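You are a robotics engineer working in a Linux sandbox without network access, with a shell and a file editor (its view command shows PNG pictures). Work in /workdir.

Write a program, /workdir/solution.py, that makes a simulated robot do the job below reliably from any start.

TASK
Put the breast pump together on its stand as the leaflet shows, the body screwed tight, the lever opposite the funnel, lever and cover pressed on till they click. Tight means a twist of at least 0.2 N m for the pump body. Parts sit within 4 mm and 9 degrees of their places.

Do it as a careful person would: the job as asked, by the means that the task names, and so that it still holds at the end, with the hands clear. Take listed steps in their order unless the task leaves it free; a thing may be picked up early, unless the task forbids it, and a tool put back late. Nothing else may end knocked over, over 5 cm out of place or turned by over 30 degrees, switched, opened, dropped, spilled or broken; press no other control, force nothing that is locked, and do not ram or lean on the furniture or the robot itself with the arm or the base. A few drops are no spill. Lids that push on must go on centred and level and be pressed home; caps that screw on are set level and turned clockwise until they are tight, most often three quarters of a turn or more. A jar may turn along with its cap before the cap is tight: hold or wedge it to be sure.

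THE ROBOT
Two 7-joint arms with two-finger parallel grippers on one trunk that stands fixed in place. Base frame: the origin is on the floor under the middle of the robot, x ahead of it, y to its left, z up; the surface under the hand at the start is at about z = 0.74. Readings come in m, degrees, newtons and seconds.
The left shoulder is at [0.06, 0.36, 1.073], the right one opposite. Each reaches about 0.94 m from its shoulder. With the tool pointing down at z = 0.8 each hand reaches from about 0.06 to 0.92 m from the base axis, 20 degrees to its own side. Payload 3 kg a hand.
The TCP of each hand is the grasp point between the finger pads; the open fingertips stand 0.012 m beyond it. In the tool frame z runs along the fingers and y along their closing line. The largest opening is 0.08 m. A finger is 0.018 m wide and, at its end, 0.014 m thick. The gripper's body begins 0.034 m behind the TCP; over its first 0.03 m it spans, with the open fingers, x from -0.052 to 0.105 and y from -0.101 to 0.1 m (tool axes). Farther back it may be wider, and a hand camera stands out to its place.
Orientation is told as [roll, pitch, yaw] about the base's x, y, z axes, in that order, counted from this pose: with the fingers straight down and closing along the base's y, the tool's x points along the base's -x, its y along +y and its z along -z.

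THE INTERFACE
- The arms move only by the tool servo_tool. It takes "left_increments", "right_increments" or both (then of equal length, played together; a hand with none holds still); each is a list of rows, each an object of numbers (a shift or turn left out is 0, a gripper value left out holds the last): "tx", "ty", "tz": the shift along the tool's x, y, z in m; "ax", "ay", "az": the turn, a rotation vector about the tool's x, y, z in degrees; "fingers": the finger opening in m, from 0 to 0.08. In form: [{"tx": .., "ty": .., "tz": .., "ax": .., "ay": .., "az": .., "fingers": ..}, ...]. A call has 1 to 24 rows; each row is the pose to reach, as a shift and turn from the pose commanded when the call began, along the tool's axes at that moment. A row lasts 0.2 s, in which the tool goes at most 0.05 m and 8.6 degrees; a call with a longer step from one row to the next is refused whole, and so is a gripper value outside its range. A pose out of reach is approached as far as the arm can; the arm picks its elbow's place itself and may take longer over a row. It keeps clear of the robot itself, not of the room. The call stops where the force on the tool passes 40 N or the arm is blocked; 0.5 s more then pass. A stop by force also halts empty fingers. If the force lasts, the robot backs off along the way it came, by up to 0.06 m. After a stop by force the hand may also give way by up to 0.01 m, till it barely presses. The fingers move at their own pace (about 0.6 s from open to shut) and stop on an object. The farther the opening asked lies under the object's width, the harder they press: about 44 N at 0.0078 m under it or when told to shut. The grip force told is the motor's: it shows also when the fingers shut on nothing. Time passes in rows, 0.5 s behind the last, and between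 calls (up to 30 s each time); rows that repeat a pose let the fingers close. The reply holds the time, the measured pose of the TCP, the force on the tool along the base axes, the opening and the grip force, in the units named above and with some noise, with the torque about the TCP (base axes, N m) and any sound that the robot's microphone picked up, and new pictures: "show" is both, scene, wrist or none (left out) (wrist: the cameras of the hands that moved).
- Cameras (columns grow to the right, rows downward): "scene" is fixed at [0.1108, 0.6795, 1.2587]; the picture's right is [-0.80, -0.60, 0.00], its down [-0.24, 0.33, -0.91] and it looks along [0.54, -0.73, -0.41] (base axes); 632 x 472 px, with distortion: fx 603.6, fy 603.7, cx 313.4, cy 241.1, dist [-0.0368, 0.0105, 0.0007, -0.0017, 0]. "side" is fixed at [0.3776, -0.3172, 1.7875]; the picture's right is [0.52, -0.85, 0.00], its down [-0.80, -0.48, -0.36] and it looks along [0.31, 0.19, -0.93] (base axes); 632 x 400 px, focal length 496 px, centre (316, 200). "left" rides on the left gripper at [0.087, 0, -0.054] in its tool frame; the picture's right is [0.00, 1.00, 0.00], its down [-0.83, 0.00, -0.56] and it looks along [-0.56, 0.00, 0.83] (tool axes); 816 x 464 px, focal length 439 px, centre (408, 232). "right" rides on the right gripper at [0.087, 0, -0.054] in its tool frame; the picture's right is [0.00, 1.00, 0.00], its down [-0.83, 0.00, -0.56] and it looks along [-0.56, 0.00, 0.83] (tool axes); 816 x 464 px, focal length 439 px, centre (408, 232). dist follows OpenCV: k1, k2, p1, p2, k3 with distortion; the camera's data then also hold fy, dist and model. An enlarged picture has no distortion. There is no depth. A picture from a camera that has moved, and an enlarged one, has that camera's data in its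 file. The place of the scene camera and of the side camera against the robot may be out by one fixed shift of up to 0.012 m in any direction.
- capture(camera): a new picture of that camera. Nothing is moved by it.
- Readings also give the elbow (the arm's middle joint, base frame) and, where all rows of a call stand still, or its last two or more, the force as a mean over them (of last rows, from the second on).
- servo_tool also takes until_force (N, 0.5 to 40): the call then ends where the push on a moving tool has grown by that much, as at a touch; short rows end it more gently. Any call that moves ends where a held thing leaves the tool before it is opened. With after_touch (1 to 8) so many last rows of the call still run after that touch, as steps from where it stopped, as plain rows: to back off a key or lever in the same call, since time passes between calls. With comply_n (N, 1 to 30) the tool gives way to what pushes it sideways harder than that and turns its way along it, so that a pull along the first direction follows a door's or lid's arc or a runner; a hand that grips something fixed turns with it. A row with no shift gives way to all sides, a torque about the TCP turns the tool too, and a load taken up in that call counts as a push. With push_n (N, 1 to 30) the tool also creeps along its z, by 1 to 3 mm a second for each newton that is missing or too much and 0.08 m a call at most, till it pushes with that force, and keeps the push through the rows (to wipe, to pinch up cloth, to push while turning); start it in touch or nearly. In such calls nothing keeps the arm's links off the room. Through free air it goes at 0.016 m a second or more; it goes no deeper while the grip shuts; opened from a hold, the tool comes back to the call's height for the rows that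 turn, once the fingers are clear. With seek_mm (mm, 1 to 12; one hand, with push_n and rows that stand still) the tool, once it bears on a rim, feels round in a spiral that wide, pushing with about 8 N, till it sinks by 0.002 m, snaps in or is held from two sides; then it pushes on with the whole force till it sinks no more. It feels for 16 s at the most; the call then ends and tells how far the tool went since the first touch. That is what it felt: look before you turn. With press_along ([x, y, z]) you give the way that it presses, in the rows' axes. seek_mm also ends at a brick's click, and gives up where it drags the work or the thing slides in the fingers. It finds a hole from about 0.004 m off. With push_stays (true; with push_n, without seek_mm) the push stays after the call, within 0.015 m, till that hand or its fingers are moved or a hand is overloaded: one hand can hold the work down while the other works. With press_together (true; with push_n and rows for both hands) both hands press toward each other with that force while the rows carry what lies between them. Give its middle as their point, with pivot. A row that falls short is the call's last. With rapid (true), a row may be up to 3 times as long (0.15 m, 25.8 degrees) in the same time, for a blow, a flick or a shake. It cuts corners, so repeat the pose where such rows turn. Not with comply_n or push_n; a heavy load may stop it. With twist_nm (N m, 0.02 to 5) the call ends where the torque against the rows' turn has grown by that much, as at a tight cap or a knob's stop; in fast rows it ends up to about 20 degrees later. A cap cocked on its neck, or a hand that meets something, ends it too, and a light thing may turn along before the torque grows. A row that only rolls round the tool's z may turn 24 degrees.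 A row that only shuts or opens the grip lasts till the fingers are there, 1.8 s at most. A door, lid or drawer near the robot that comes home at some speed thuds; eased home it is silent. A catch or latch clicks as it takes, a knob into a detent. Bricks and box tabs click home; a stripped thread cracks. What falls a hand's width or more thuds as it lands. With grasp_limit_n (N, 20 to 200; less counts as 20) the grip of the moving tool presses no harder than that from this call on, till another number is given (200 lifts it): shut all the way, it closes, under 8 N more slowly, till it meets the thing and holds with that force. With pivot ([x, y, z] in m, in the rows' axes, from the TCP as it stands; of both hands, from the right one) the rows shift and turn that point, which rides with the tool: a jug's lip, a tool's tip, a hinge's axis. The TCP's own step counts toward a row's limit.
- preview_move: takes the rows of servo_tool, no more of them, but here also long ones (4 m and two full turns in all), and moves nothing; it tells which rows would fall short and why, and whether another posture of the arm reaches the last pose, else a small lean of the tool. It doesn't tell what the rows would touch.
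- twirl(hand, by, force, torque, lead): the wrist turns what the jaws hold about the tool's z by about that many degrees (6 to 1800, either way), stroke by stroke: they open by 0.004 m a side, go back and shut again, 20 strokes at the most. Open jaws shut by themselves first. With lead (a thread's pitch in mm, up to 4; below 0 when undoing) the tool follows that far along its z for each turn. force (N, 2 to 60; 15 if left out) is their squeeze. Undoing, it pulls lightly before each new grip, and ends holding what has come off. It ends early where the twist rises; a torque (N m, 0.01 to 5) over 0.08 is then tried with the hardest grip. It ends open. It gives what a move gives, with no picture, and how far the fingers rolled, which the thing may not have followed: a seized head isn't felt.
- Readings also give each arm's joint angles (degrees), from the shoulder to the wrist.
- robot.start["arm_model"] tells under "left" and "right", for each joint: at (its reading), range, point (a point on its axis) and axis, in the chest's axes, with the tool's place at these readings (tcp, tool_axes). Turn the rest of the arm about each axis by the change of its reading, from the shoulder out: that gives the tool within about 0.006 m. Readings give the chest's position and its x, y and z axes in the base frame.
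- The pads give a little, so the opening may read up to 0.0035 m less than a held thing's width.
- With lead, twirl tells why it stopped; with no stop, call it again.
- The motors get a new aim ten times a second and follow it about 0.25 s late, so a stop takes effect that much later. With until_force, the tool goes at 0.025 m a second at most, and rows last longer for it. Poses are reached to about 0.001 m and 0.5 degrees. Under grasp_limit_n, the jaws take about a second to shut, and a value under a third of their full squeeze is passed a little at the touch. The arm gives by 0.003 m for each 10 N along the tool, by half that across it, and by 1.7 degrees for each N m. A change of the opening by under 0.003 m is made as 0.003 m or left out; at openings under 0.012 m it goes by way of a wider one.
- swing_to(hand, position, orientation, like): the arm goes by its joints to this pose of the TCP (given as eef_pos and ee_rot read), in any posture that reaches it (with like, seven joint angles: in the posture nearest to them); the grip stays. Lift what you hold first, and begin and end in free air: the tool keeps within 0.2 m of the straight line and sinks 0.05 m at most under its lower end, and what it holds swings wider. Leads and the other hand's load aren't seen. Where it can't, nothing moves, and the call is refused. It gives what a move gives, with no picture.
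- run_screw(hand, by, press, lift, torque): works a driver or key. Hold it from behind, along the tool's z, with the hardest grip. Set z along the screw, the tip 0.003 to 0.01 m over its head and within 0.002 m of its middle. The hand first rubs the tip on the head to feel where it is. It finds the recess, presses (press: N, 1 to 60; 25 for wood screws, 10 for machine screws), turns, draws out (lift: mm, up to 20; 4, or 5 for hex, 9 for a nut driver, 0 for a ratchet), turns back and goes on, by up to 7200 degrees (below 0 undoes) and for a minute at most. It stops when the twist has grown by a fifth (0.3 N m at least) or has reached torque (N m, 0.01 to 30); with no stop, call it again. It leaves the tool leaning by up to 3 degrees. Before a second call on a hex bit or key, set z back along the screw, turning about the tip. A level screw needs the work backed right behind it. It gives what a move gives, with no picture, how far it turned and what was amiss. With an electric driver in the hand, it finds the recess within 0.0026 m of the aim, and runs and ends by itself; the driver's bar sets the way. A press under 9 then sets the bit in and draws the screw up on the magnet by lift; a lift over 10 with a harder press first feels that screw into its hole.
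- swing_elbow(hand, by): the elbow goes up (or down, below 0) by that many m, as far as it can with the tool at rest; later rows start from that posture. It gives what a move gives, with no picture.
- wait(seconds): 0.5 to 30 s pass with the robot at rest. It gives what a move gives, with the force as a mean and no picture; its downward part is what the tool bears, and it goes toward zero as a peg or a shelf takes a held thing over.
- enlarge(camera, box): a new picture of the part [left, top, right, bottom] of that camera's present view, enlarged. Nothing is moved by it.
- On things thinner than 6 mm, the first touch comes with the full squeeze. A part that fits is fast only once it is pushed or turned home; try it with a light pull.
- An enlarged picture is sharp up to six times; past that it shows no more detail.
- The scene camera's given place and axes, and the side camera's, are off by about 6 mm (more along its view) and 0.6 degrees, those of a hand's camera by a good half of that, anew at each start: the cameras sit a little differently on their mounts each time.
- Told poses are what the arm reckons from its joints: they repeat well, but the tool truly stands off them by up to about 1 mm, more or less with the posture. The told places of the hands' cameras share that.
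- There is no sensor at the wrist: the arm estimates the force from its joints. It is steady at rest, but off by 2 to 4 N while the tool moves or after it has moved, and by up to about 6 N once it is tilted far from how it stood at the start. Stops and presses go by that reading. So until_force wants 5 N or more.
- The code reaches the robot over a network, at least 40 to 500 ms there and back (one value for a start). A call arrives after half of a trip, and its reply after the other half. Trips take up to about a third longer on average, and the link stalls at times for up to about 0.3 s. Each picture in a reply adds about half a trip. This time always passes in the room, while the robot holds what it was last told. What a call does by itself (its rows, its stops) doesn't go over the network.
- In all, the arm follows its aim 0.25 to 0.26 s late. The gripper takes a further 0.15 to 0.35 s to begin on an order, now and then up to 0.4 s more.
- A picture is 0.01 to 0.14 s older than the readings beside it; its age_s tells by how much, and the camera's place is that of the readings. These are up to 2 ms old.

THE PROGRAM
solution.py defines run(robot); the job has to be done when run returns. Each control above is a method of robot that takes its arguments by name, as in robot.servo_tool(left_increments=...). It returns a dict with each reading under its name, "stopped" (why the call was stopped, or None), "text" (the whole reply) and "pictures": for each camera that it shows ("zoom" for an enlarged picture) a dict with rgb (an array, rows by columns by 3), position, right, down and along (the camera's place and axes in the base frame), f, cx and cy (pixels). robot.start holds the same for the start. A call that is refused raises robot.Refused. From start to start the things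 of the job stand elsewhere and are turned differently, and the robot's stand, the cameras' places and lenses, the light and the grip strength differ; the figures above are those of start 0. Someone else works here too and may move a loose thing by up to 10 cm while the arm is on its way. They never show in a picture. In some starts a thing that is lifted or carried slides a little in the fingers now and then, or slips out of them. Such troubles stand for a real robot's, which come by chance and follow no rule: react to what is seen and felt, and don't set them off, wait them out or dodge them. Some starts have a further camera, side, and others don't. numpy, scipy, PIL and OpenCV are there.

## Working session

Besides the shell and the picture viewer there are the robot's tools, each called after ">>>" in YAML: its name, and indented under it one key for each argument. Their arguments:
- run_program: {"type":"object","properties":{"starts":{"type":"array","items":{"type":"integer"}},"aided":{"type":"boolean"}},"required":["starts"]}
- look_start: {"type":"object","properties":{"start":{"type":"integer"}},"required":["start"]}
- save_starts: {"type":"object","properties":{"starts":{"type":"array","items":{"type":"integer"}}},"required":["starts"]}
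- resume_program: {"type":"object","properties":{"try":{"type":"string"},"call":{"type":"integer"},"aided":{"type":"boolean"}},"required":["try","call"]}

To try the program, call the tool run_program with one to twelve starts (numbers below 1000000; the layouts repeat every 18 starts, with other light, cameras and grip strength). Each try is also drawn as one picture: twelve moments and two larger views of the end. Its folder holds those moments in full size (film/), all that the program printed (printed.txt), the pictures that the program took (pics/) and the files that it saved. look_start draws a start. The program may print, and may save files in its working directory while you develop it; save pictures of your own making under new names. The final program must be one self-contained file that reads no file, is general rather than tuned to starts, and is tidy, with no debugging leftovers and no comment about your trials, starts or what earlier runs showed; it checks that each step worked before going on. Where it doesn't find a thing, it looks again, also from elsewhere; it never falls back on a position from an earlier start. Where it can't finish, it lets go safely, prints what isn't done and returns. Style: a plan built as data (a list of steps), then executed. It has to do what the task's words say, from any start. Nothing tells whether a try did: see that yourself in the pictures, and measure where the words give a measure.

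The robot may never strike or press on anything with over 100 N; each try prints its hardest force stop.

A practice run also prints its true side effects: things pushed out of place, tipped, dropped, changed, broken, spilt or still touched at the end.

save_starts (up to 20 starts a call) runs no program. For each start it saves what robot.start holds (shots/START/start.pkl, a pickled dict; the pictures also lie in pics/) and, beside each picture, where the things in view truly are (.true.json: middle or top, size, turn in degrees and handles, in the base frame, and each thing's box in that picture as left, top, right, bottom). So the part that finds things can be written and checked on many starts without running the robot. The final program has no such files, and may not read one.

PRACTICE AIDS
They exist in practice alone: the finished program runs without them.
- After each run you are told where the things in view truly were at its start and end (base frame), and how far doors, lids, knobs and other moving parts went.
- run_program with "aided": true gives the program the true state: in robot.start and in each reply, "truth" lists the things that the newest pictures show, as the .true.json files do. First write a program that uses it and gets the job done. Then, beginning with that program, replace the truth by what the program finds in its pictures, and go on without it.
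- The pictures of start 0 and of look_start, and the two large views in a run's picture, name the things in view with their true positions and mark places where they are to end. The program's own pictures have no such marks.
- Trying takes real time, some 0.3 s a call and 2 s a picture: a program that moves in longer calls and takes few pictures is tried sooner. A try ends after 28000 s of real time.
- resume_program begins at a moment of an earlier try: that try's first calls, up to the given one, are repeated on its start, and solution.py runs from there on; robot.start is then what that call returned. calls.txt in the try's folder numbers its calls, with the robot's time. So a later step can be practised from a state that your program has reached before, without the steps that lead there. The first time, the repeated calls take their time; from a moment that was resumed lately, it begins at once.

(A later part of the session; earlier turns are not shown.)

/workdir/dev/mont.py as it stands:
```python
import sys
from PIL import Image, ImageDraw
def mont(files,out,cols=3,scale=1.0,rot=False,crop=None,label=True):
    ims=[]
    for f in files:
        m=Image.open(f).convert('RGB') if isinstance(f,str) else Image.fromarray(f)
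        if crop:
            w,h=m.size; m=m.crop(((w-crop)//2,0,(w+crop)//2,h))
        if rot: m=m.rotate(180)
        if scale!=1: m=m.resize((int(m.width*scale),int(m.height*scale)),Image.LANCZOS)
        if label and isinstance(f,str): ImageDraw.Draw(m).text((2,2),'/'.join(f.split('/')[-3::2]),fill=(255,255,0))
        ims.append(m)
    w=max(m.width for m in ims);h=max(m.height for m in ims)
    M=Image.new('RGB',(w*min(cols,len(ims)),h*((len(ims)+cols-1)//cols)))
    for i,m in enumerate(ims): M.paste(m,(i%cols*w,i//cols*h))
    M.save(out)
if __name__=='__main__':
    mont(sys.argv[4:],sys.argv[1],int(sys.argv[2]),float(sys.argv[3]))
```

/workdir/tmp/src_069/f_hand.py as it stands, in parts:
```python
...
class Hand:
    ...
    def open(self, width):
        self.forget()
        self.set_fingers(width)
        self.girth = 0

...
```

>>> run_program:
  starts: [214,215,216,217,218,219,220,221,222,223,224,225]

```text
start 214: the program ran to its end; ended at 1233 s after 642 calls; force stops 0; side effects: none; picture: runs/069_start214/film.png
truly, at the start (base frame, m): pump stand middle [0.761, -0.072, 0.763], turned 145.0 degrees; collecting bottle middle [0.614, -0.285, 0.787], turned 13.0 degrees; pump valve middle [0.623, 0.033, 0.752], turned -104.0 degrees; pump diaphragm middle [0.487, -0.072, 0.752], turned -18.0 degrees; pump stem middle [0.604, -0.128, 0.763], turned -83.0 degrees; pump funnel middle [0.528, 0.09, 0.769], turned 100.0 degrees; funnel cushion middle [0.562, 0.191, 0.762], turned 152.0 degrees; pump body middle [0.861, 0.343, 0.76], turned 162.0 degrees; pump lever middle [0.741, -0.374, 0.761], turned -7.0 degrees; funnel cover middle [0.799, 0.095, 0.752], turned -49.0 degrees; funnel block middle [0.66, 0.275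, 0.751], turned -90.0 degrees; lever post middle [0.74, -0.27, 0.787], turned -90.0 degrees
truly, at the end (base frame, m): pump stand middle [0.398, 0.027, 0.763], turned 153.0 degrees; collecting bottle middle [0.399, 0.027, 0.799], turned 157.0 degrees; pump valve middle [0.398, 0.027, 0.846], turned -112.0 degrees; pump diaphragm middle [0.398, 0.026, 0.909], turned -27.0 degrees; pump stem middle [0.398, 0.026, 0.924], turned -43.0 degrees; pump funnel middle [0.434, 0.078, 0.909], turned 172.0 degrees; funnel cushion middle [0.437, 0.083, 0.913], turned -154.0 degrees; pump body middle [0.409, 0.042, 0.873], turned -125.0 degrees; pump lever middle [0.387, 0.01, 0.878], turned -125.0 degrees; funnel cover middle [0.45, 0.1, 0.932], turned -38.0 degrees
Setback: the bottle has slipped out of the fingers
The pump is put together.

start 215: the program ran to its end; ended at 1070 s after 701 calls; force stops 0; side effects: none; picture: runs/069_start215/film.png
truly, at the start (base frame, m): pump stand middle [0.629, 0.116, 0.763], turned 104.0 degrees; collecting bottle middle [0.64, -0.012, 0.787], turned 143.0 degrees; pump valve middle [0.506, 0.024, 0.752], turned 88.0 degrees; pump diaphragm middle [0.766, 0.0, 0.752], turned -116.0 degrees; pump stem middle [0.614, -0.104, 0.763], turned -114.0 degrees; pump funnel middle [0.513, 0.413, 0.769], turned -135.0 degrees; funnel cushion middle [0.626, 0.231, 0.762], turned 11.0 degrees; pump body middle [0.777, 0.271, 0.76], turned -41.0 degrees; pump lever middle [0.804, -0.127, 0.761], turned -95.0 degrees; funnel cover middle [0.783, 0.432, 0.752], turned -159.0 degrees; funnel block middle [0.61, 0.375, 0.751], turned -90.0 degrees; lever post middle [0.69, -0.17, 0.787], turned -90.0 degrees
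truly, at the end (base frame, m): pump stand middle [0.449, -0.134, 0.763], turned 51.0 degrees; collecting bottle middle [0.449, -0.134, 0.799], turned 159.0 degrees; pump valve middle [0.449, -0.134, 0.846], turned 113.0 degrees; pump diaphragm middle [0.45, -0.134, 0.909], turned -167.0 degrees; pump stem middle [0.45, -0.135, 0.924], turned -154.0 degrees; pump funnel middle [0.489, -0.086, 0.909], turned -157.0 degrees; funnel cushion middle [0.493, -0.082, 0.913], turned 23.0 degrees; pump body middle [0.461, -0.12, 0.873], turned -129.0 degrees; pump lever middle [0.436, -0.15, 0.878], turned -129.0 degrees; funnel cover middle [0.506, -0.065, 0.932], turned -164.0 degrees; funnel block middle [0.61, 0.375, 0.751], turned -90.0 degrees
Setback: the stand has slipped out of the fingers
Setback: the left hand didn't get hold of a part
The pump is put together.

start 216: the program ran to its end; ended at 891 s after 611 calls; force stops 0; side effects: none; picture: runs/069_start216/film.png
truly, at the start (base frame, m): pump stand middle [0.569, -0.15, 0.763], turned 167.0 degrees; collecting bottle middle [0.724, 0.051, 0.787], turned 54.0 degrees; pump valve middle [0.85, -0.23, 0.752], turned 178.0 degrees; pump diaphragm middle [0.608, -0.032, 0.752], turned 180.0 degrees; pump stem middle [0.672, -0.267, 0.763], turned -176.0 degrees; pump funnel middle [0.78, 0.315, 0.769], turned -69.0 degrees; funnel cushion middle [0.727, 0.204, 0.762], turned 60.0 degrees; pump body middle [0.748, -0.177, 0.76], turned -119.0 degrees; pump lever middle [0.849, -0.37, 0.761], turned -96.0 degrees; funnel cover middle [0.508, 0.129, 0.752], turned -120.0 degrees; funnel block middle [0.61, 0.175, 0.751], turned -90.0 degrees; lever post middle [0.69, -0.37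, 0.787], turned -90.0 degrees
truly, at the end (base frame, m): pump stand middle [0.442, -0.041, 0.763], turned 137.0 degrees; collecting bottle middle [0.442, -0.041, 0.799], turned -17.0 degrees; pump valve middle [0.442, -0.04, 0.846], turned -108.0 degrees; pump diaphragm middle [0.442, -0.041, 0.909], turned -139.0 degrees; pump stem middle [0.442, -0.041, 0.924], turned -149.0 degrees; pump funnel middle [0.383, -0.062, 0.909], turned 170.0 degrees; funnel cushion middle [0.378, -0.064, 0.913], turned -33.0 degrees; pump body middle [0.425, -0.047, 0.873], turned 19.0 degrees; pump lever middle [0.461, -0.034, 0.878], turned 20.0 degrees; funnel cover middle [0.357, -0.071, 0.932], turned 141.0 degrees
Setback: the bottle has slipped out of the fingers
The pump is put together.

start 217: the program ran to its end; ended at 1598 s after 921 calls; force stops 0; side effects: pump post was pushed out of place; picture: runs/069_start217/film.png
truly, at the start (base frame, m): pump stand middle [0.657, 0.159, 0.763], turned -88.0 degrees; collecting bottle middle [0.507, 0.123, 0.787], turned -21.0 degrees; pump valve middle [0.807, 0.15, 0.752], turned 40.0 degrees; pump diaphragm middle [0.655, 0.036, 0.752], turned -60.0 degrees; pump stem middle [0.555, 0.003, 0.763], turned 177.0 degrees; pump funnel middle [0.529, 0.221, 0.769], turned -48.0 degrees; funnel cushion middle [0.419, 0.23, 0.762], turned 173.0 degrees; pump body middle [0.782, -0.023, 0.76], turned -94.0 degrees; pump lever middle [0.711, -0.214, 0.764], turned 139.0 degrees; funnel cover middle [0.75, 0.463, 0.752], turned 76.0 degrees; lever post middle [0.646, -0.173, 0.787], turned -52.0 degrees; funnel block middle [0.61, 0.375, 0.751], turned -90.0 degrees
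truly, at the end (base frame, m): pump stand middle [0.429, -0.096, 0.763], turned -149.0 degrees; collecting bottle middle [0.429, -0.095, 0.799], turned 160.0 degrees; pump valve middle [0.43, -0.096, 0.846], turned 160.0 degrees; pump diaphragm middle [0.429, -0.096, 0.909], turned -60.0 degrees; pump stem middle [0.429, -0.096, 0.924], turned 175.0 degrees; pump funnel middle [0.458, -0.041, 0.909], turned -40.0 degrees; funnel cushion middle [0.461, -0.035, 0.913], turned 150.0 degrees; pump body middle [0.438, -0.079, 0.873], turned -118.0 degrees; pump lever middle [0.419, -0.114, 0.878], turned -119.0 degrees; funnel cover middle [0.471, -0.016, 0.932], turned 77.0 degrees; funnel block middle [0.61, 0.375, 0.751], turned -90.0 degrees
Setback: the post has been moved
Setback: the right arm was stopped: out of reach
Setback: the right arm was stopped: out of reach
Setback: the right arm was stopped: out of reach
The pump is put together.

start 218: the program ran to its end; ended at 1109 s after 613 calls; force stops 0; side effects: none; picture: runs/069_start218/film.png
truly, at the start (base frame, m): pump stand middle [0.492, 0.101, 0.763], turned 111.0 degrees; collecting bottle middle [0.644, 0.15, 0.787], turned 149.0 degrees; pump valve middle [0.728, 0.253, 0.752], turned -12.0 degrees; pump diaphragm middle [0.499, -0.082, 0.752], turned 104.0 degrees; pump stem middle [0.584, -0.123, 0.763], turned -49.0 degrees; pump funnel middle [0.42, 0.238, 0.769], turned 3.0 degrees; funnel cushion middle [0.709, 0.364, 0.762], turned 21.0 degrees; pump body middle [0.504, 0.385, 0.76], turned -93.0 degrees; pump lever middle [0.729, -0.025, 0.761], turned 77.0 degrees; funnel cover middle [0.774, 0.116, 0.752], turned 98.0 degrees; lever post middle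 [0.69, -0.22, 0.787], turned -90.0 degrees; funnel block middle [0.61, 0.325, 0.751], turned -90.0 degrees
truly, at the end (base frame, m): pump stand middle [0.494, 0.104, 0.763], turned 111.0 degrees; collecting bottle middle [0.494, 0.105, 0.799], turned 121.0 degrees; pump valve middle [0.495, 0.106, 0.846], turned -79.0 degrees; pump diaphragm middle [0.495, 0.105, 0.909], turned 102.0 degrees; pump stem middle [0.495, 0.105, 0.924], turned -47.0 degrees; pump funnel middle [0.542, 0.145, 0.909], turned 21.0 degrees; funnel cushion middle [0.547, 0.148, 0.913], turned 26.0 degrees; pump body middle [0.508, 0.117, 0.873], turned -141.0 degrees; pump lever middle [0.478, 0.092, 0.878], turned -141.0 degrees; funnel cover middle [0.563, 0.162, 0.932], turned 90.0 degrees; funnel block middle [0.61, 0.325, 0.751], turned -90.0 degrees
The pump is put together.

start 219: the program ran to its end; ended at 1061 s after 575 calls; force stops 0; side effects: none; picture: runs/069_start219/film.png
truly, at the start (base frame, m): pump stand middle [0.714, 0.13, 0.763], turned 4.0 degrees; collecting bottle middle [0.75, -0.027, 0.787], turned 36.0 degrees; pump valve middle [0.548, 0.036, 0.752], turned 42.0 degrees; pump diaphragm middle [0.845, 0.08, 0.752], turned -118.0 degrees; pump stem middle [0.832, -0.061, 0.763], turned 165.0 degrees; pump funnel middle [0.581, 0.276, 0.769], turned 79.0 degrees; funnel cushion middle [0.555, 0.159, 0.762], turned -86.0 degrees; pump body middle [0.784, 0.286, 0.76], turned 146.0 degrees; pump lever middle [0.759, -0.154, 0.761], turned 80.0 degrees; funnel cover middle [0.815, 0.458, 0.752], turned -52.0 degrees; funnel block middle [0.66, 0.325, 0.751], turned -90.0 degrees; lever post middle [0.747, -0.243, 0.787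], turned -85.0 degrees
truly, at the end (base frame, m): pump stand middle [0.53, -0.127, 0.763], turned -26.0 degrees; collecting bottle middle [0.531, -0.126, 0.799], turned 172.0 degrees; pump valve middle [0.531, -0.127, 0.846], turned 150.0 degrees; pump diaphragm middle [0.53, -0.126, 0.909], turned 179.0 degrees; pump stem middle [0.531, -0.126, 0.924], turned -129.0 degrees; pump funnel middle [0.469, -0.132, 0.909], turned -76.0 degrees; funnel cushion middle [0.463, -0.132, 0.913], turned 152.0 degrees; pump body middle [0.513, -0.128, 0.873], turned 5.0 degrees; pump lever middle [0.551, -0.125, 0.878], turned 5.0 degrees; funnel cover middle [0.441, -0.134, 0.932], turned -180.0 degrees
The pump is put together.

start 220: the program ran to its end; ended at 844 s after 582 calls; force stops 0; side effects: none; picture: runs/069_start220/film.png
truly, at the start (base frame, m): pump stand middle [0.7, 0.1, 0.763], turned -90.0 degrees; collecting bottle middle [0.804, -0.067, 0.787], turned -112.0 degrees; pump valve middle [0.598, 0.014, 0.752], turned -170.0 degrees; pump diaphragm middle [0.693, -0.046, 0.752], turned -139.0 degrees; pump stem middle [0.521, -0.101, 0.763], turned -27.0 degrees; pump funnel middle [0.512, 0.175, 0.769], turned 134.0 degrees; funnel cushion middle [0.825, 0.099, 0.762], turned 129.0 degrees; pump body middle [0.812, 0.292, 0.76], turned -10.0 degrees; pump lever middle [0.49, -0.001, 0.761], turned -116.0 degrees; funnel cover middle [0.811, 0.413, 0.752], turned 79.0 degrees; lever post middle [0.74, -0.22, 0.787], turned -90.0 degrees; funnel block middle [0.66, 0.325, 0.751], turned -90.0 degrees
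truly, at the end (base frame, m): pump stand middle [0.613, 0.12, 0.763], turned -112.0 degrees; collecting bottle middle [0.612, 0.121, 0.799], turned 69.0 degrees; pump valve middle [0.613, 0.121, 0.846], turned -33.0 degrees; pump diaphragm middle [0.613, 0.121, 0.909], turned -131.0 degrees; pump stem middle [0.613, 0.121, 0.924], turned 4.0 degrees; pump funnel middle [0.552, 0.103, 0.909], turned -26.0 degrees; funnel cushion middle [0.547, 0.101, 0.912], turned -26.0 degrees; pump body middle [0.595, 0.115, 0.873], turned 17.0 degrees; pump lever middle [0.632, 0.127, 0.878], turned 17.0 degrees; funnel cover middle [0.525, 0.095, 0.931], turned -58.0 degrees
The pump is put together.

start 221: the program ran to its end; ended at 944 s after 581 calls; force stops 0; side effects: none; picture: runs/069_start221/film.png
truly, at the start (base frame, m): pump stand middle [0.651, 0.118, 0.763], turned -178.0 degrees; collecting bottle middle [0.637, -0.084, 0.787], turned 168.0 degrees; pump valve middle [0.547, -0.072, 0.752], turned 38.0 degrees; pump diaphragm middle [0.768, 0.046, 0.752], turned 73.0 degrees; pump stem middle [0.516, -0.207, 0.763], turned 116.0 degrees; pump funnel middle [0.488, 0.334, 0.769], turned 124.0 degrees; funnel cushion middle [0.768, 0.123, 0.762], turned -79.0 degrees; pump body middle [0.522, 0.122, 0.76], turned 119.0 degrees; pump lever middle [0.809, -0.235, 0.761], turned -42.0 degrees; funnel cover middle [0.667, 0.482, 0.752], turned 62.0 degrees; funnel block middle [0.61, 0.325, 0.751], turned -90.0 degrees; lever post middle [0.69, -0.22, 0.787], turned -90.0 degrees; leaflet middle [0.94, 0.108, 0.873], turned -84.0 degrees
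truly, at the end (base frame, m): pump stand middle [0.389, -0.019, 0.763], turned 137.0 degrees; collecting bottle middle [0.389, -0.019, 0.799], turned -36.0 degrees; pump valve middle [0.39, -0.019, 0.846], turned 142.0 degrees; pump diaphragm middle [0.388, -0.019, 0.909], turned 98.0 degrees; pump stem middle [0.388, -0.019, 0.924], turned 123.0 degrees; pump funnel middle [0.452, -0.013, 0.909], turned 96.0 degrees; funnel cushion middle [0.458, -0.012, 0.912], turned -103.0 degrees; pump body middle [0.407, -0.017, 0.873], turned -174.0 degrees; pump lever middle [0.369, -0.021, 0.878], turned -174.0 degrees; funnel cover middle [0.48, -0.01, 0.931], turned 31.0 degrees; funnel block middle [0.61, 0.325, 0.751], turned -90.0 degrees
The pump is put together.

start 222: the program ran to its end; ended at 774 s after 554 calls; force stops 0; side effects: none; picture: runs/069_start222/film.png
truly, at the start (base frame, m): pump stand middle [0.729, 0.176, 0.763], turned 59.0 degrees; collecting bottle middle [0.546, 0.054, 0.787], turned -53.0 degrees; pump valve middle [0.552, 0.175, 0.752], turned 171.0 degrees; pump diaphragm middle [0.666, 0.055, 0.752], turned 10.0 degrees; pump stem middle [0.771, 0.004, 0.763], turned -156.0 degrees; pump funnel middle [0.653, 0.539, 0.769], turned 141.0 degrees; funnel cushion middle [0.547, 0.243, 0.762], turned -174.0 degrees; pump body middle [0.709, 0.32, 0.78], turned -76.0 degrees; pump lever middle [0.723, -0.178, 0.76], turned 54.0 degrees; funnel cover middle [0.711, 0.433, 0.752], turned -4.0 degrees; funnel block middle [0.61, 0.375, 0.751], turned -90.0 degrees; lever post middle [0.67, -0.232, 0.787], turned -63.0 degrees
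truly, at the end (base frame, m): pump stand middle [0.502, -0.119, 0.763], turned -1.0 degrees; collecting bottle middle [0.502, -0.119, 0.799], turned 105.0 degrees; pump valve middle [0.503, -0.118, 0.846], turned -31.0 degrees; pump diaphragm middle [0.502, -0.118, 0.909], turned -14.0 degrees; pump stem middle [0.502, -0.119, 0.924], turned 160.0 degrees; pump funnel middle [0.441, -0.127, 0.909], turned 29.0 degrees; funnel cushion middle [0.435, -0.128, 0.913], turned 106.0 degrees; pump body middle [0.484, -0.121, 0.873], turned 8.0 degrees; pump lever middle [0.523, -0.116, 0.878], turned 8.0 degrees; funnel cover middle [0.413, -0.13, 0.932], turned -121.0 degrees; funnel block middle [0.61, 0.375, 0.751], turned -90.0 degrees
The pump is put together.

start 223: the program ran to its end; ended at 1341 s after 713 calls; force stops 0; side effects: none; picture: runs/069_start223/film.png
truly, at the start (base frame, m): pump stand middle [0.59, 0.153, 0.763], turned 79.0 degrees; collecting bottle middle [0.454, 0.072, 0.787], turned 113.0 degrees; pump valve middle [0.376, 0.002, 0.752], turned 85.0 degrees; pump diaphragm middle [0.81, 0.036, 0.752], turned 97.0 degrees; pump stem middle [0.549, 0.026, 0.763], turned 58.0 degrees; pump funnel middle [0.58, 0.532, 0.769], turned 71.0 degrees; funnel cushion middle [0.762, 0.284, 0.762], turned -63.0 degrees; pump body middle [0.775, 0.191, 0.76], turned -99.0 degrees; pump lever middle [0.805, -0.165, 0.761], turned 109.0 degrees; funnel cover middle [0.704, 0.427, 0.752], turned 28.0 degrees; funnel block middle [0.61, 0.375, 0.751], turned -90.0 degrees; lever post middle [0.69, -0.17, 0.787], turned -90.0 degrees
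truly, at the end (base frame, m): pump stand middle [0.501, -0.129, 0.763], turned 78.0 degrees; collecting bottle middle [0.5, -0.129, 0.799], turned -131.0 degrees; pump valve middle [0.501, -0.129, 0.846], turned -130.0 degrees; pump diaphragm middle [0.501, -0.128, 0.909], turned 36.0 degrees; pump stem middle [0.501, -0.128, 0.924], turned 42.0 degrees; pump funnel middle [0.438, -0.135, 0.909], turned 117.0 degrees; funnel cushion middle [0.432, -0.135, 0.913], turned 146.0 degrees; pump body middle [0.482, -0.131, 0.873], turned 5.0 degrees; pump lever middle [0.521, -0.127, 0.878], turned 5.0 degrees; funnel cover middle [0.411, -0.137, 0.931], turned -86.0 degrees; funnel block middle [0.61, 0.375, 0.751], turned -90.0 degrees
Setback: the left hand didn't get hold of a part
Setback: the cushion has slipped out of the fingers
The pump is put together.

start 224: the program ran to its end; ended at 847 s after 557 calls; force stops 0; side effects: none; picture: runs/069_start224/film.png
truly, at the start (base frame, m): pump stand middle [0.485, 0.046, 0.763], turned -122.0 degrees; collecting bottle middle [0.752, 0.029, 0.787], turned 60.0 degrees; pump valve middle [0.599, -0.154, 0.752], turned 116.0 degrees; pump diaphragm middle [0.659, -0.064, 0.752], turned 172.0 degrees; pump stem middle [0.798, -0.094, 0.763], turned 21.0 degrees; pump funnel middle [0.465, 0.242, 0.769], turned -68.0 degrees; funnel cushion middle [0.768, 0.406, 0.762], turned -160.0 degrees; pump body middle [0.741, 0.282, 0.76], turned 96.0 degrees; pump lever middle [0.754, -0.304, 0.761], turned 155.0 degrees; funnel cover middle [0.644, 0.135, 0.752], turned 179.0 degrees; funnel block middle [0.61, 0.325, 0.751], turned -90.0 degrees; lever post middle [0.69, -0.22, 0.787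], turned -90.0 degrees
truly, at the end (base frame, m): pump stand middle [0.487, 0.047, 0.763], turned -122.0 degrees; collecting bottle middle [0.487, 0.047, 0.799], turned 72.0 degrees; pump valve middle [0.488, 0.047, 0.846], turned 118.0 degrees; pump diaphragm middle [0.487, 0.047, 0.909], turned -154.0 degrees; pump stem middle [0.487, 0.048, 0.924], turned 62.0 degrees; pump funnel middle [0.522, 0.099, 0.909], turned -39.0 degrees; funnel cushion middle [0.525, 0.104, 0.913], turned -176.0 degrees; pump body middle [0.497, 0.063, 0.873], turned -123.0 degrees; pump lever middle [0.476, 0.03, 0.878], turned -123.0 degrees; funnel cover middle [0.537, 0.122, 0.932], turned -92.0 degrees; funnel block middle [0.61, 0.325, 0.751], turned -90.0 degrees
The pump is put together.

start 225: the program ran to its end; ended at 1006 s after 620 calls; force stops 0; side effects: none; picture: runs/069_start225/film.png
truly, at the start (base frame, m): pump stand middle [0.732, -0.067, 0.763], turned 179.0 degrees; collecting bottle middle [0.884, -0.283, 0.787], turned -30.0 degrees; pump valve middle [0.668, 0.099, 0.752], turned 164.0 degrees; pump diaphragm middle [0.585, 0.185, 0.752], turned -40.0 degrees; pump stem middle [0.608, 0.024, 0.763], turned -20.0 degrees; pump funnel middle [0.791, 0.317, 0.769], turned 30.0 degrees; funnel cushion middle [0.478, 0.167, 0.762], turned 96.0 degrees; pump body middle [0.938, 0.34, 0.76], turned 163.0 degrees; pump lever middle [0.588, -0.199, 0.761], turned 110.0 degrees; funnel cover middle [0.745, 0.159, 0.752], turned 175.0 degrees; lever post middle [0.74, -0.22, 0.787], turned -90.0 degrees; funnel block middle [0.66, 0.325, 0.751], turned -90.0 degrees
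truly, at the end (base frame, m): pump stand middle [0.451, -0.019, 0.763], turned -144.0 degrees; collecting bottle middle [0.451, -0.019, 0.799], turned -1.0 degrees; pump valve middle [0.452, -0.018, 0.846], turned 64.0 degrees; pump diaphragm middle [0.452, -0.019, 0.909], turned -91.0 degrees; pump stem middle [0.452, -0.019, 0.924], turned 19.0 degrees; pump funnel middle [0.393, -0.042, 0.909], turned -68.0 degrees; funnel cushion middle [0.388, -0.044, 0.912], turned -15.0 degrees; pump body middle [0.435, -0.025, 0.873], turned 22.0 degrees; pump lever middle [0.471, -0.011, 0.878], turned 22.0 degrees; funnel cover middle [0.367, -0.052, 0.931], turned 107.0 degrees
Setback: the left hand didn't get hold of a part
The pump is put together.
```

View /workdir/runs/069_start217/film.png

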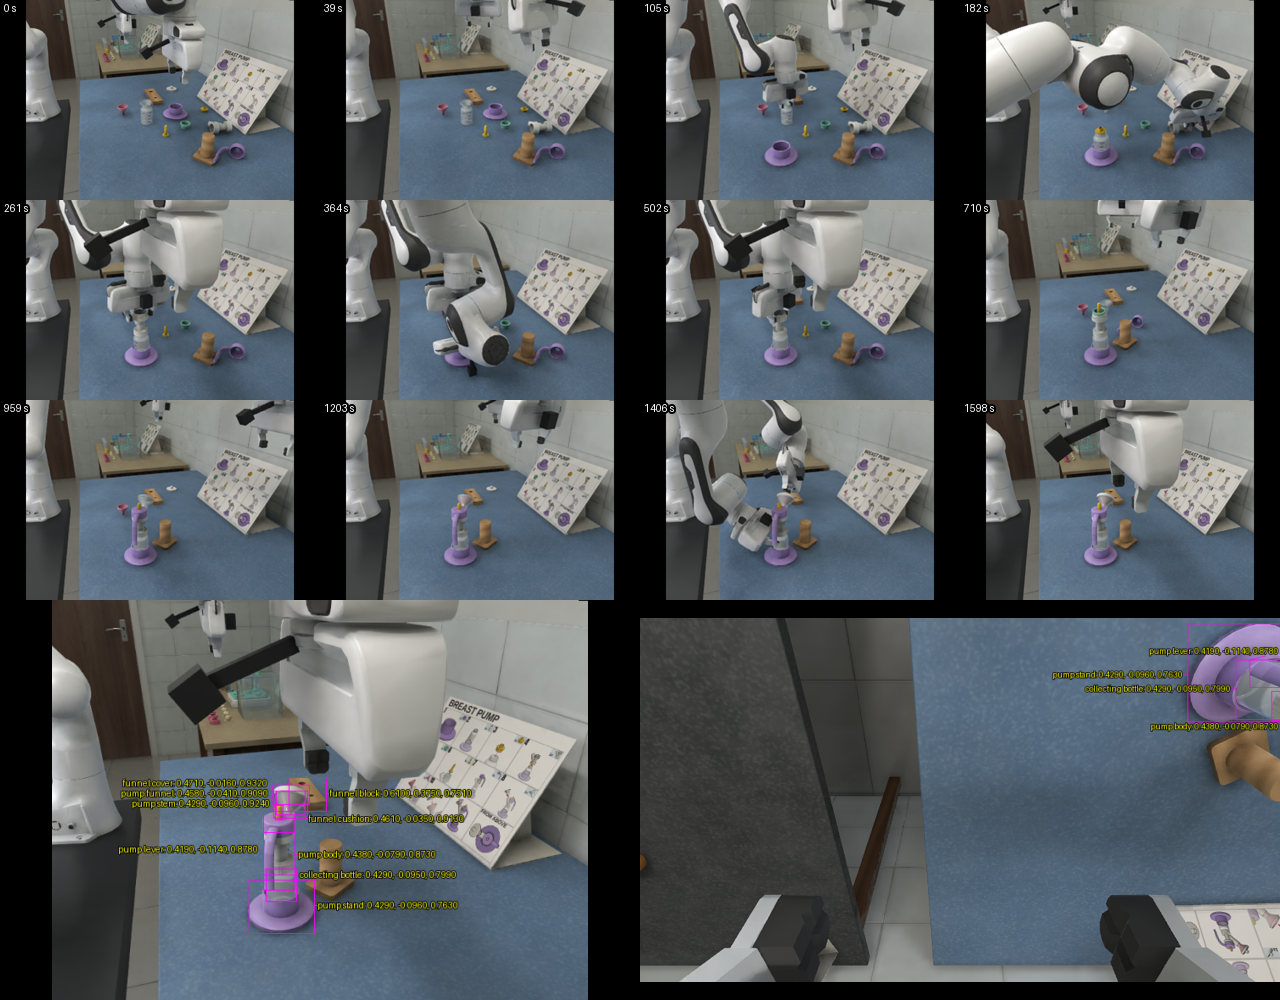

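```bash
cd /workdir; ls runs/069_start217 runs/069_start217/film; ls runs/069_start217/pics | wc -l; cut -c1-150 runs/069_start217/calls.txt | grep -v "servo_tool$" | head -150
```

```text
runs/069_start217:
calls.txt
film
film.png
pics
printed.txt
solution.py

runs/069_start217/film:
00_0s.png
01_39s.png
02_105s.png
03_182s.png
04_261s.png
05_364s.png
06_502s.png
07_710s.png
08_959s.png
09_1203s.png
10_1406s.png
11_1598s.png
448
3 2.5 s capture
6 6.1 s capture
7 8.5 s swing_to
9 9.4 s capture
10 12.5 s swing_to
12 13.4 s capture
13 16.1 s swing_to
15 17.0 s capture
16 19.6 s swing_to
18 20.5 s capture
19 22.8 s swing_to
21 23.6 s capture
22 26.0 s swing_to
24 26.9 s capture
25 29.3 s swing_to
27 30.2 s capture
28 32.8 s swing_to
30 33.7 s capture
31 35.6 s swing_to
33 36.5 s capture
34 39.1 s swing_to
36 40.7 s capture
37 40.8 s enlarge
38 41.0 s enlarge
39 41.1 s enlarge
40 41.2 s enlarge
41 74.4 s swing_to
43 75.3 s capture
44 75.6 s enlarge
50 82.8 s enlarge
52 85.7 s swing_to
60 93.7 s capture
61 94.0 s enlarge
64 99.1 s capture
65 99.4 s enlarge
71 106.9 s enlarge
72 108.5 s swing_to
74 111.3 s swing_to
77 113.1 s enlarge
78 113.2 s enlarge
80 114.5 s enlarge
81 114.7 s enlarge
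87 123.6 s enlarge
88 123.7 s enlarge
92 127.2 s enlarge
93 127.3 s enlarge
94 130.8 s swing_to
96 132.3 s capture
97 132.8 s enlarge
103 139.5 s enlarge
104 142.3 s swing_to
109 146.3 s enlarge
110 146.5 s enlarge
112 147.8 s enlarge
113 148.0 s enlarge
119 154.8 s enlarge
120 154.9 s enlarge
124 158.7 s enlarge
125 158.8 s enlarge
126 172.0 s swing_to
128 175.5 s swing_to
130 177.0 s capture
131 177.3 s enlarge
137 184.0 s enlarge
138 188.6 s swing_to
140 192.2 s swing_to
142 193.4 s enlarge
143 193.6 s enlarge
150 201.7 s enlarge
151 201.9 s enlarge
152 207.5 s swing_to
154 210.9 s swing_to
156 215.2 s swing_to
159 217.6 s enlarge
160 217.7 s enlarge
162 219.6 s enlarge
163 219.8 s enlarge
168 226.2 s enlarge
169 226.3 s enlarge
173 230.0 s enlarge
174 230.1 s enlarge
175 234.0 s swing_to
179 237.1 s enlarge
189 257.3 s swing_to
191 258.4 s enlarge
201 278.1 s swing_to
203 279.4 s enlarge
213 299.1 s swing_to
215 300.3 s enlarge
225 320.2 s swing_to
227 321.4 s enlarge
237 341.1 s swing_to
239 342.1 s enlarge
243 351.4 s swing_to
263 379.2 s swing_to
267 382.0 s enlarge
277 401.5 s swing_to
279 402.5 s enlarge
289 421.5 s swing_to
291 422.5 s enlarge
295 431.9 s swing_to
309 452.6 s swing_to
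313 455.5 s enlarge
323 475.1 s swing_to
325 476.5 s enlarge
335 496.2 s swing_to
337 497.4 s enlarge
341 506.7 s swing_to
354 524.9 s swing_to
356 526.2 s enlarge
357 526.3 s enlarge
358 546.2 s swing_to
362 549.2 s enlarge
370 558.8 s enlarge
371 560.9 s swing_to
374 563.2 s capture
375 563.6 s enlarge
381 571.8 s enlarge
385 580.5 s swing_to
388 582.4 s enlarge
389 582.5 s enlarge
391 585.0 s enlarge
392 585.1 s enlarge
397 593.4 s enlarge
398 593.5 s enlarge
402 598.4 s enlarge
403 598.5 s enlarge
407 606.7 s capture
408 607.0 s enlarge
414 613.7 s enlarge
415 617.7 s swing_to
420 625.8 s swing_to
423 627.6 s enlarge
424 627.8 s enlarge
426 630.5 s enlarge
427 630.6 s enlarge
432 638.5 s enlarge
433 638.6 s enlarge
437 642.4 s enlarge
438 642.5 s enlarge
439 650.7 s swing_to
441 654.3 s swing_to
443 656.6 s capture
444 656.9 s enlarge
450 663.6 s enlarge
460 687.9 s swing_to
462 688.9 s capture
471 699.0 s capture
472 702.1 s swing_to
474 704.1 s capture
```

```bash
cd /workdir && sed -n '/^436 /,/^465 /p' runs/069_start217/calls.txt | cut -c1-160; cat > dev/pp.py <<'EOF'
import sys,glob
def pics(t):
    calls=[l.split() for l in open(f'runs/{t}/calls.txt') if l[0].isdigit()]
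    ns=[int(c[0]) for c in calls if c[3] in('enlarge','capture')]
    fs=[f for f in sorted(glob.glob(f'runs/{t}/pics/*.png'),key=lambda f:int(f.split('/')[-1].split('_')[0])) if '/000_' not in f]
    return dict(zip(ns[-len(fs):],fs))
if __name__=='__main__':
    P=pics(sys.argv[1]); print(' '.join(P[n] for n in sorted(P) if int(sys.argv[2])<=n<=int(sys.argv[3])))
EOF
rm -f tmp/a.png; python3 dev/pp.py 069_start217 443 465; python3 dev/mont.py tmp/a.png 2 0.9 $(python3 dev/pp.py 069_start217 443 462)
```

```text
436 642.1 s servo_tool
437 642.4 s enlarge
438 642.5 s enlarge
439 650.7 s swing_to
440 651.5 s servo_tool
441 654.3 s swing_to
442 656.5 s servo_tool
443 656.6 s capture
444 656.9 s enlarge
445 658.0 s servo_tool
446 660.1 s servo_tool
447 661.3 s servo_tool
448 662.3 s servo_tool
449 663.5 s servo_tool
450 663.6 s enlarge
451 672.1 s servo_tool
452 672.9 s servo_tool
453 674.1 s servo_tool
454 676.0 s servo_tool
455 677.4 s servo_tool
456 678.2 s servo_tool
457 679.4 s servo_tool
458 680.4 s servo_tool
459 681.4 s servo_tool
460 687.9 s swing_to
461 688.9 s servo_tool
462 688.9 s capture
463 689.8 s servo_tool
464 691.0 s servo_tool
465 692.2 s servo_tool
runs/069_start217/pics/485_right.png runs/069_start217/pics/486_zoom.png runs/069_start217/pics/492_zoom.png runs/069_start217/pics/505_right.png
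```

View /workdir/tmp/a.png

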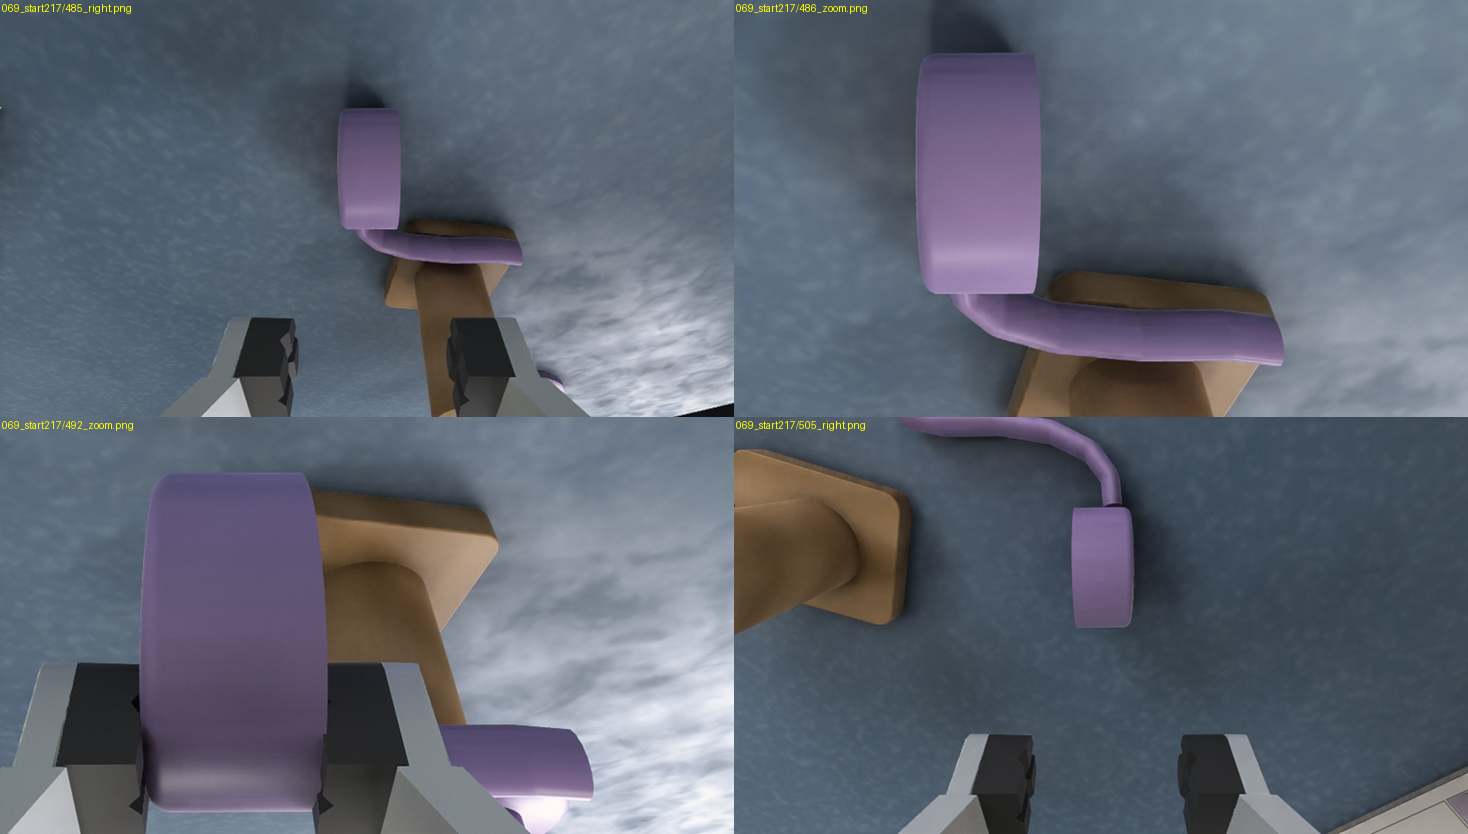

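```bash
cd /workdir && cat src/f_hand.py; cat dev/dry.py; grep -n "def distance" -A14 src/a_geometry.py; grep -n "def toward" -B2 -A16 src/e_arm.py; grep -n "def between" -A6 src/*.py
```

```text
# ------------------------------------------------------------------ the hands

HOVER = 0.075


class Setback(Exception):
    """Something didn't go as planned. The step is tried again after a fresh look."""


class Unreachable(Setback):
    """No hand can take a part from where it lies."""


class Refusal(Setback):
    """The robot refused a call, and nothing moved."""


def straight(start, end, stride):
    shift, spin = difference(start, end)
    count = int(max(norm(shift) / stride, norm(spin) / min(8, 600 * stride))) + 1
    return [start @ twist(np.r_[shift, spin * DEG] * (k + 1) / count) for k in range(count)]


def between(start, end, step):
    return np.linspace(start, end, int(np.abs(end - start).max() / step) + 2)[1:]


def close_to(pose, other, millimetres, degrees):
    shift, spin = difference(pose, other)
    return norm(shift) < millimetres * MM and norm(spin) < degrees


class Hand:
    """An arm with its gripper and its camera.

    `aim` is the pose last commanded and `tool` the one read. `load` is the part carried, `hold` its pose in the
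    tool's axes, and `girth` the free width of what is gripped. A hand that is `busy` doesn't make way.
    `mishaps` are the poses at which a grip has failed.
    """

    def __init__(self, call, name, start):
        self.call, self.name, self.side = call, name, 1 if name == "left" else -1
        self.arm = Arm(start["arm_model"][name], frame(start["chest position"], np.transpose(start["chest axes"])))
        self.camera, self.other, self.busy, self.mishaps = Camera(), None, False, []
        self.load, self.hold, self.girth = None, None, 0
        self.read(start)
        self.aim = self.tool
        self.finder = View(start["pictures"][name], self.camera)
        self.eye = inv(self.tool) @ self.finder.told

    def read(self, reply):
        position, angles, self.joints, self.width, self.force, self.torque = (
            np.array(reply[f"{self.name}_{key}"], float)
            for key in ("eef_pos", "ee_rot", "joint angles", "grip_width", "contact_force", "ft_torque"))
        self.squeeze = reply[f"{self.name}_grasp_force"]  # dev
        self.force = np.array(reply.get(f"{self.name}_mean force", self.force), float)
        self.tool = tool_pose(position, angles)
        if self.load:
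            self.load.pose = self.tool @ self.hold
            if self.load.shape.soft and self.girth > 0.02:
                squeezed, across = min((self.width + 0.5 * MM) / self.girth, 1), unit(self.hold[1] * (1, 1, 0, 0))
                self.load.squash = np.eye(4) - (1 - squeezed) * np.outer(across, across)

    def take_on(self, thing):
        self.load, self.hold = thing, inv(self.tool) @ thing.pose

    def forget(self):
        if self.load:
            self.load.squash = np.eye(4)
        self.load = None

    def servo(self, poses, opening=None, **options):
        """Runs through the poses, a row each. Returns why the arm stopped early, or None."""
        for first in range(0, len(poses), 20):
            batch = poses[first:first + 20]
            rows = [dict(zip(("tx", "ty", "tz", "ax", "ay", "az"), np.concatenate(difference(self.aim, pose)).tolist()))
                    for pose in batch]
            if opening is not None:
                rows[0]["fingers"] = float(opening)
            stopped = self.call("servo_tool", **{f"{self.name}_increments": rows}, **options)["stopped"]
            if stopped:
                return stopped
            self.aim = batch[-1]
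        return None

    def slide(self, goal, stride=0.03, **options):
        return self.servo(straight(self.aim, goal, stride), **options)

    def move(self, goal, stride=0.03, **options):
        """Goes straight to a pose in free air."""
        for _ in range(3):
            stopped = self.slide(goal, stride, **options)
            if stopped:
                raise Setback(f"the {self.name} arm was stopped: {stopped}")
            if close_to(self.tool, goal, 2, 1):
                return
            self.servo([self.aim])
            if close_to(self.tool, goal, 2, 1):
                return
            self.aim = self.tool
        if not close_to(self.tool, goal, 5, 2.5):
            raise Setback(f"the {self.name} arm fell short")

    def go(self, joints):
        """Goes to a posture. Rows let the elbow wander when the tool turns far, so such ways are swung."""
        tools = self.arm.tools(between(self.joints, joints, 1.5))
        far = not close_to(self.tool, tools[-1], 500, 20) or abs(joints[2] - self.joints[2]) > 15
        try:
            stopped = self.swing(tools[-1], joints) if far else self.follow(tools)
        except Refusal:
            stopped = self.follow(tools)
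        if stopped:
            raise Setback(f"the {self.name} arm was stopped: {stopped}")

    def swing(self, tool, joints):
        stopped = self.call("swing_to", hand=self.name, position=tool[:3, 3].tolist(),
                            orientation=tool_angles(tool).tolist(), like=joints.tolist())["stopped"]
        self.aim = self.tool if stopped else tool
        return stopped

    def follow(self, tools):
        rows = [self.aim]
        for tool, following in zip(tools, [*tools[1:], None]):
            if following is None or not close_to(rows[-1], following, 39, 7.9):
                rows += straight(rows[-1], tool, 0.04)
        return self.servo(rows[1:])

    def set_fingers(self, width, **options):
        """Opens or shuts the fingers. A stop by force cancels the order, so it is then given again."""
        if all(self.servo([self.aim], width, **options) for _ in range(3)):
            raise Setback(f"the {self.name} hand's fingers are blocked")

    def grip(self, girth, shape):
        self.girth = girth
        self.set_fingers(0, grasp_limit_n=30 if shape.soft else 200)

    def open(self, width):
        self.forget()
        self.set_fingers(width)
        self.girth = 0

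    def draw_back(self, distance):
        self.slide(self.arm.behind(self.aim, self.joints, 0.02)[0], 0.01)
        self.slide(self.arm.behind(self.aim, self.joints, distance - 0.02)[0])
        self.busy = False

    def let_go(self, distance=HOVER, opening=0):
        """Takes the strain off the arm, opens the fingers and draws them back."""
        if not close_to(self.aim, self.tool, 1, 1):
            self.slide(self.tool, 3 * MM)
        self.open(max(opening, eased(self.girth), eased(self.width + 2 * MM)))
        self.draw_back(distance)

    def hull(self):
        """Points on the gripper and its load, in the tool's axes."""
        points = [thing.points for thing in gripper(np.eye(4), self.width)]
        if self.load:
            points.append(carry(self.hold, self.load.shape.points))
        return thinned(np.vstack(points), 0.02)

    def cloud(self, joints=None):
        """Points on the whole arm, as it stands or in another posture."""
        joints = np.atleast_2d(self.joints if joints is None else joints)
        ball = unit(np.array([corner for corner in box(*[(-1, 0, 1)] * 3) if any(corner)], float))
        links = self.arm.spheres(joints)[:, :, None] + Arm.RADII[:, None, None] * ball
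        return np.vstack([links.reshape(-1, 3), carry(self.arm.tools(joints), self.hull()).reshape(-1, 3)])

    def unseen(self, shape, grasps):
        """For each grasp, the share of the shape that would be out of the camera's view."""
        local = carry(inv(grasps @ self.eye), shape.points[::len(shape.points) // 40])
        return (np.abs(local[..., :2]) * self.finder.f > local[..., 2:] * self.finder.size / 2).any(-1).mean(1)

    def as_view(self, picture, play):
        blockers = fingers(self.tool, self.width) + gripper(self.other.tool, self.other.width)
        return View(picture, self.camera, blockers, play)

    def look(self):
        return self.as_view(self.call("capture", camera=self.name)["pictures"][self.name], POSTURE)

    def zoom(self, points, border=12 * MM, play=FIXED):
        """An enlarged view of some points."""
        self.finder.told, self.finder.nudge, size = self.tool @ self.eye, np.eye(4), self.finder.size
        pixels, depth = self.finder.project(points)
        spread = border * self.finder.f / np.median(depth)
        low, high = np.clip(pixels.min(0) - spread, 0, size), np.clip(pixels.max(0) + spread, 0, size)
        span = size * np.clip(((high - low) / size).max(), 1 / 6, 1)
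        corner = np.clip((low + high - span) / 2, 0, size - span)
        reply = self.call("enlarge", camera=self.name, box=np.r_[corner, corner + span].astype(int).tolist())
        return self.as_view(reply["pictures"]["zoom"], play)


from util import *
import traceback
def fmt(x):
    if isinstance(x,(float,np.floating)): return '%.3g'%x
    if isinstance(x,(list,tuple)): return '('+' '.join(map(fmt,x))+')'
    if isinstance(x,np.ndarray): return '['+' '.join('%g'%round(v,1 if abs(x).max()>1.5 else 2) for v in x.ravel())+']'
    return str(x)
sol._S={'last':{'left_grasp_force':0,'right_grasp_force':0}}; sol.tru=lambda *a,**k:None; sol.shot=lambda *a:''
class Dry(Assembly):
    def __init__(s,n):
        st=pickle.load(open(f'shots/{n}/start.pkl','rb')); super().__init__(types.SimpleNamespace(start=st,Refused=KeyError))
        s.things=world(n)
        P=pickle.load(open('tmp/layouts.pkl','rb'))[n]
        for k,p in P.items(): s.things[k].pose=p
        top=np.zeros(CELLS[::-1]); top[50:520,50:290]=1; s.table_top=ndimage.distance_transform_edt(top)*CELL
    def call(s,control,**a):
        for h in s.hands:
            if control=='swing_to' and a['hand']==h.name: h.joints=np.array(a['like']); h.tool=tool_pose(a['position'],a['orientation'])
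            for r in a.get(h.name+'_increments',[]):
                h.tool=h.aim@twist(np.array([r['tx'],r['ty'],r['tz'],r['ax']*DEG,r['ay']*DEG,r['az']*DEG]))
                h.joints=h.arm.solve(h.tool[None],h.joints)[0][0]
                if 'fingers' in r: h.width=r['fingers'] or h.girth
            if h.load: h.load.pose=h.tool@h.hold
        s.clicks=1
        return dict(stopped='torque' if 'twist_nm' in a else None)
    def inspect(s,*a): return True
    def close_views(s,*a): return []
    def check_load(s,*a): return 1
    def check_last(self,t): pass
    def measure(s,*a): pass
    def glance(s,*a): pass
    def review(s,name,*a):
        p,h=s.things[name],s.home(name); p.pose=frame(h[:3,3],(turn_onto(p.pose[:3,2],h[:3,2])@p.pose)[:3,:3])
    def push(s,*a,**k): pass
    def tighten(s,h,o): s.stroke(h,40); return True
    def survey(s): pass
def play(j,n):
    sol.LOG.clear(); t0=time.time(); p='stand'
    try:
        for a,p in [('set_out','stand')]+[('insert',p) for p in ('bottle','valve','body')]+[('screw','body'),('face','body')]+[('insert',p) for p in ('diaphragm','stem','lever','funnel','cushion','cover')]:
            for h in j.hands: h.busy=False
            getattr(j,a)(p)
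        res='ok'
    except Setback as e: res='FAIL %s %s %s'%(p,e,[f.name for f in traceback.extract_tb(e.__traceback__)][1:])
    out=[]
    for l in sol.LOG:
        if l[0]=='fetch': out.append('%s:%s%.0f'%(l[1][:3],l[2][0],l[3]))
        elif l[0] in('screw','face'): out.append('%s:%s%.0f@%d'%(l[0],l[2][0],l[1],l[3]))
        elif l[0]=='aside': out.append('ASIDE%.0f'%l[1])
        elif l[0]=='spot': out.append(fmt(l[1][:2]))
        elif l[0]=='meeting': out.append('m')
        elif l[0]=='watch' and not np.isfinite(l[2]): out.append('NOWATCH')
    print(n,res,*out,'%.0fs'%(time.time()-t0),flush=True)
if __name__=='__main__':
  for n in eval(sys.argv[1]): play(Dry(n),n)
111:    def distance(self, points):
112-        local = carry(self.back, points)
113-        r = np.hypot(local[..., 0], local[..., 1])[..., None] - self.profile[:, 0] + 1e-9
114-        z = local[..., 2, None] - self.profile[:, 1]
115-        dr, dz = self.side.T
116-        along = np.clip((r * dr + z * dz) / (dr * dr + dz * dz), 0, 1)
117-        crossed = ((z >= 0) != (z >= dz)) & ((r * dz - z * dr) * dz < 0)
118-        return np.hypot(r - along * dr, z - along * dz).min(-1) * (1 - 2 * (crossed.sum(-1) % 2))
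119-
120-    def surface(self, step):
121-        rings = []
122-        for start, side in zip(self.profile, self.side):
123-            for share in np.arange(0, 1, 1 / np.ceil(norm(side) / step)):
124-                r, z = start + share * side
125-                if r > 0:
--
195:    def distance(self, points):
196-        return (points @ self.planes[:, :3].T + self.planes[:, 3]).max(-1)
197-
198-    def surface(self, step):
199-        points = []
200-        for a, b, c in self.triangles:
201-            count = int(max(norm(a - b), norm(b - c), norm(c - a)) / step) + 1
202-            i, j = np.triu_indices(count + 1)
203-            points.append(a + np.outer(i / count, b - a) + np.outer(1 - j / count, c - a))
204-        points = np.vstack([self.corners] + points)
205-        return points[np.unique((points / step).round(), axis=0, return_index=True)[1]]
206-
207-    def chunks(self):
208-        return [self.corners]
209-
--
245:    def distance(self, points):
246-        return np.min([piece.distance(points) for piece in self.pieces], axis=0)
247-
248-    def hides(self, points, eye):
249-        ray, offset = unit(eye - points), self.centre - points
250-        closest = np.maximum((offset * ray).sum(1), 0)[:, None] * ray
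251-        near = np.flatnonzero(norm(offset - closest) < self.radius)
252-        hidden = np.zeros(len(points), bool)
253-        for piece in self.pieces if len(near) else ():
254-            hidden[near] |= piece.hides(points[near], eye)
255-        return hidden
256-
257-    def outline(self, eye, spacing=1):
258-        found = np.vstack([piece.outline(eye, self.step * spacing) for piece in self.pieces])
259-        found = found[~self.hides(found[:, :3] + 0.3 * MM * found[:, 6:], eye)]
--
321:    def distance(self, points):
322-        return self.shape.distance(carry(inv(self.pose), points))
323-
324-    def hides(self, points, eye):
325-        back = inv(self.pose)
326-        return self.shape.hides(carry(back, points), spot(back, eye))
327-
328-
93-        return joints, np.where((norm(miss) < 0.004) & (spare[:, 6] >= 0), cost, np.inf)
94-
95:    def toward(self, tool, near, shift):
96-        """A pose shifted as far along a way as the arm reaches, and the posture there."""
97-        tools = np.array([frame(share * shift) @ tool for share in np.linspace(1, 0, 11)])
98-        joints, costs = self.solve(tools, near)
99-        k = np.argmax(np.r_[np.isfinite(costs[:-1]), True])
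100-        return tools[k], joints[k]
101-
102-    def behind(self, tool, near, distance):
103-        return self.toward(tool, near, -distance * tool[:3, 2])
104-
105-
106-def finger_room(tools, widths, cloud):
107-    """The least distances from the fingers, and from the rest of the gripper, to a cloud of points."""
108-    room = np.full((2, len(tools)), 0.05)
109-    widths = np.broadcast_to(widths, len(tools))
110-    for k, back in enumerate(inv(tools)):
111-        local = carry(back, cloud)
src/f_hand.py:24:def between(start, end, step):
src/f_hand.py-25-    return np.linspace(start, end, int(np.abs(end - start).max() / step) + 2)[1:]
src/f_hand.py-26-
src/f_hand.py-27-
src/f_hand.py-28-def close_to(pose, other, millimetres, degrees):
src/f_hand.py-29-    shift, spin = difference(pose, other)
src/f_hand.py-30-    return norm(shift) < millimetres * MM and norm(spin) < degrees
```

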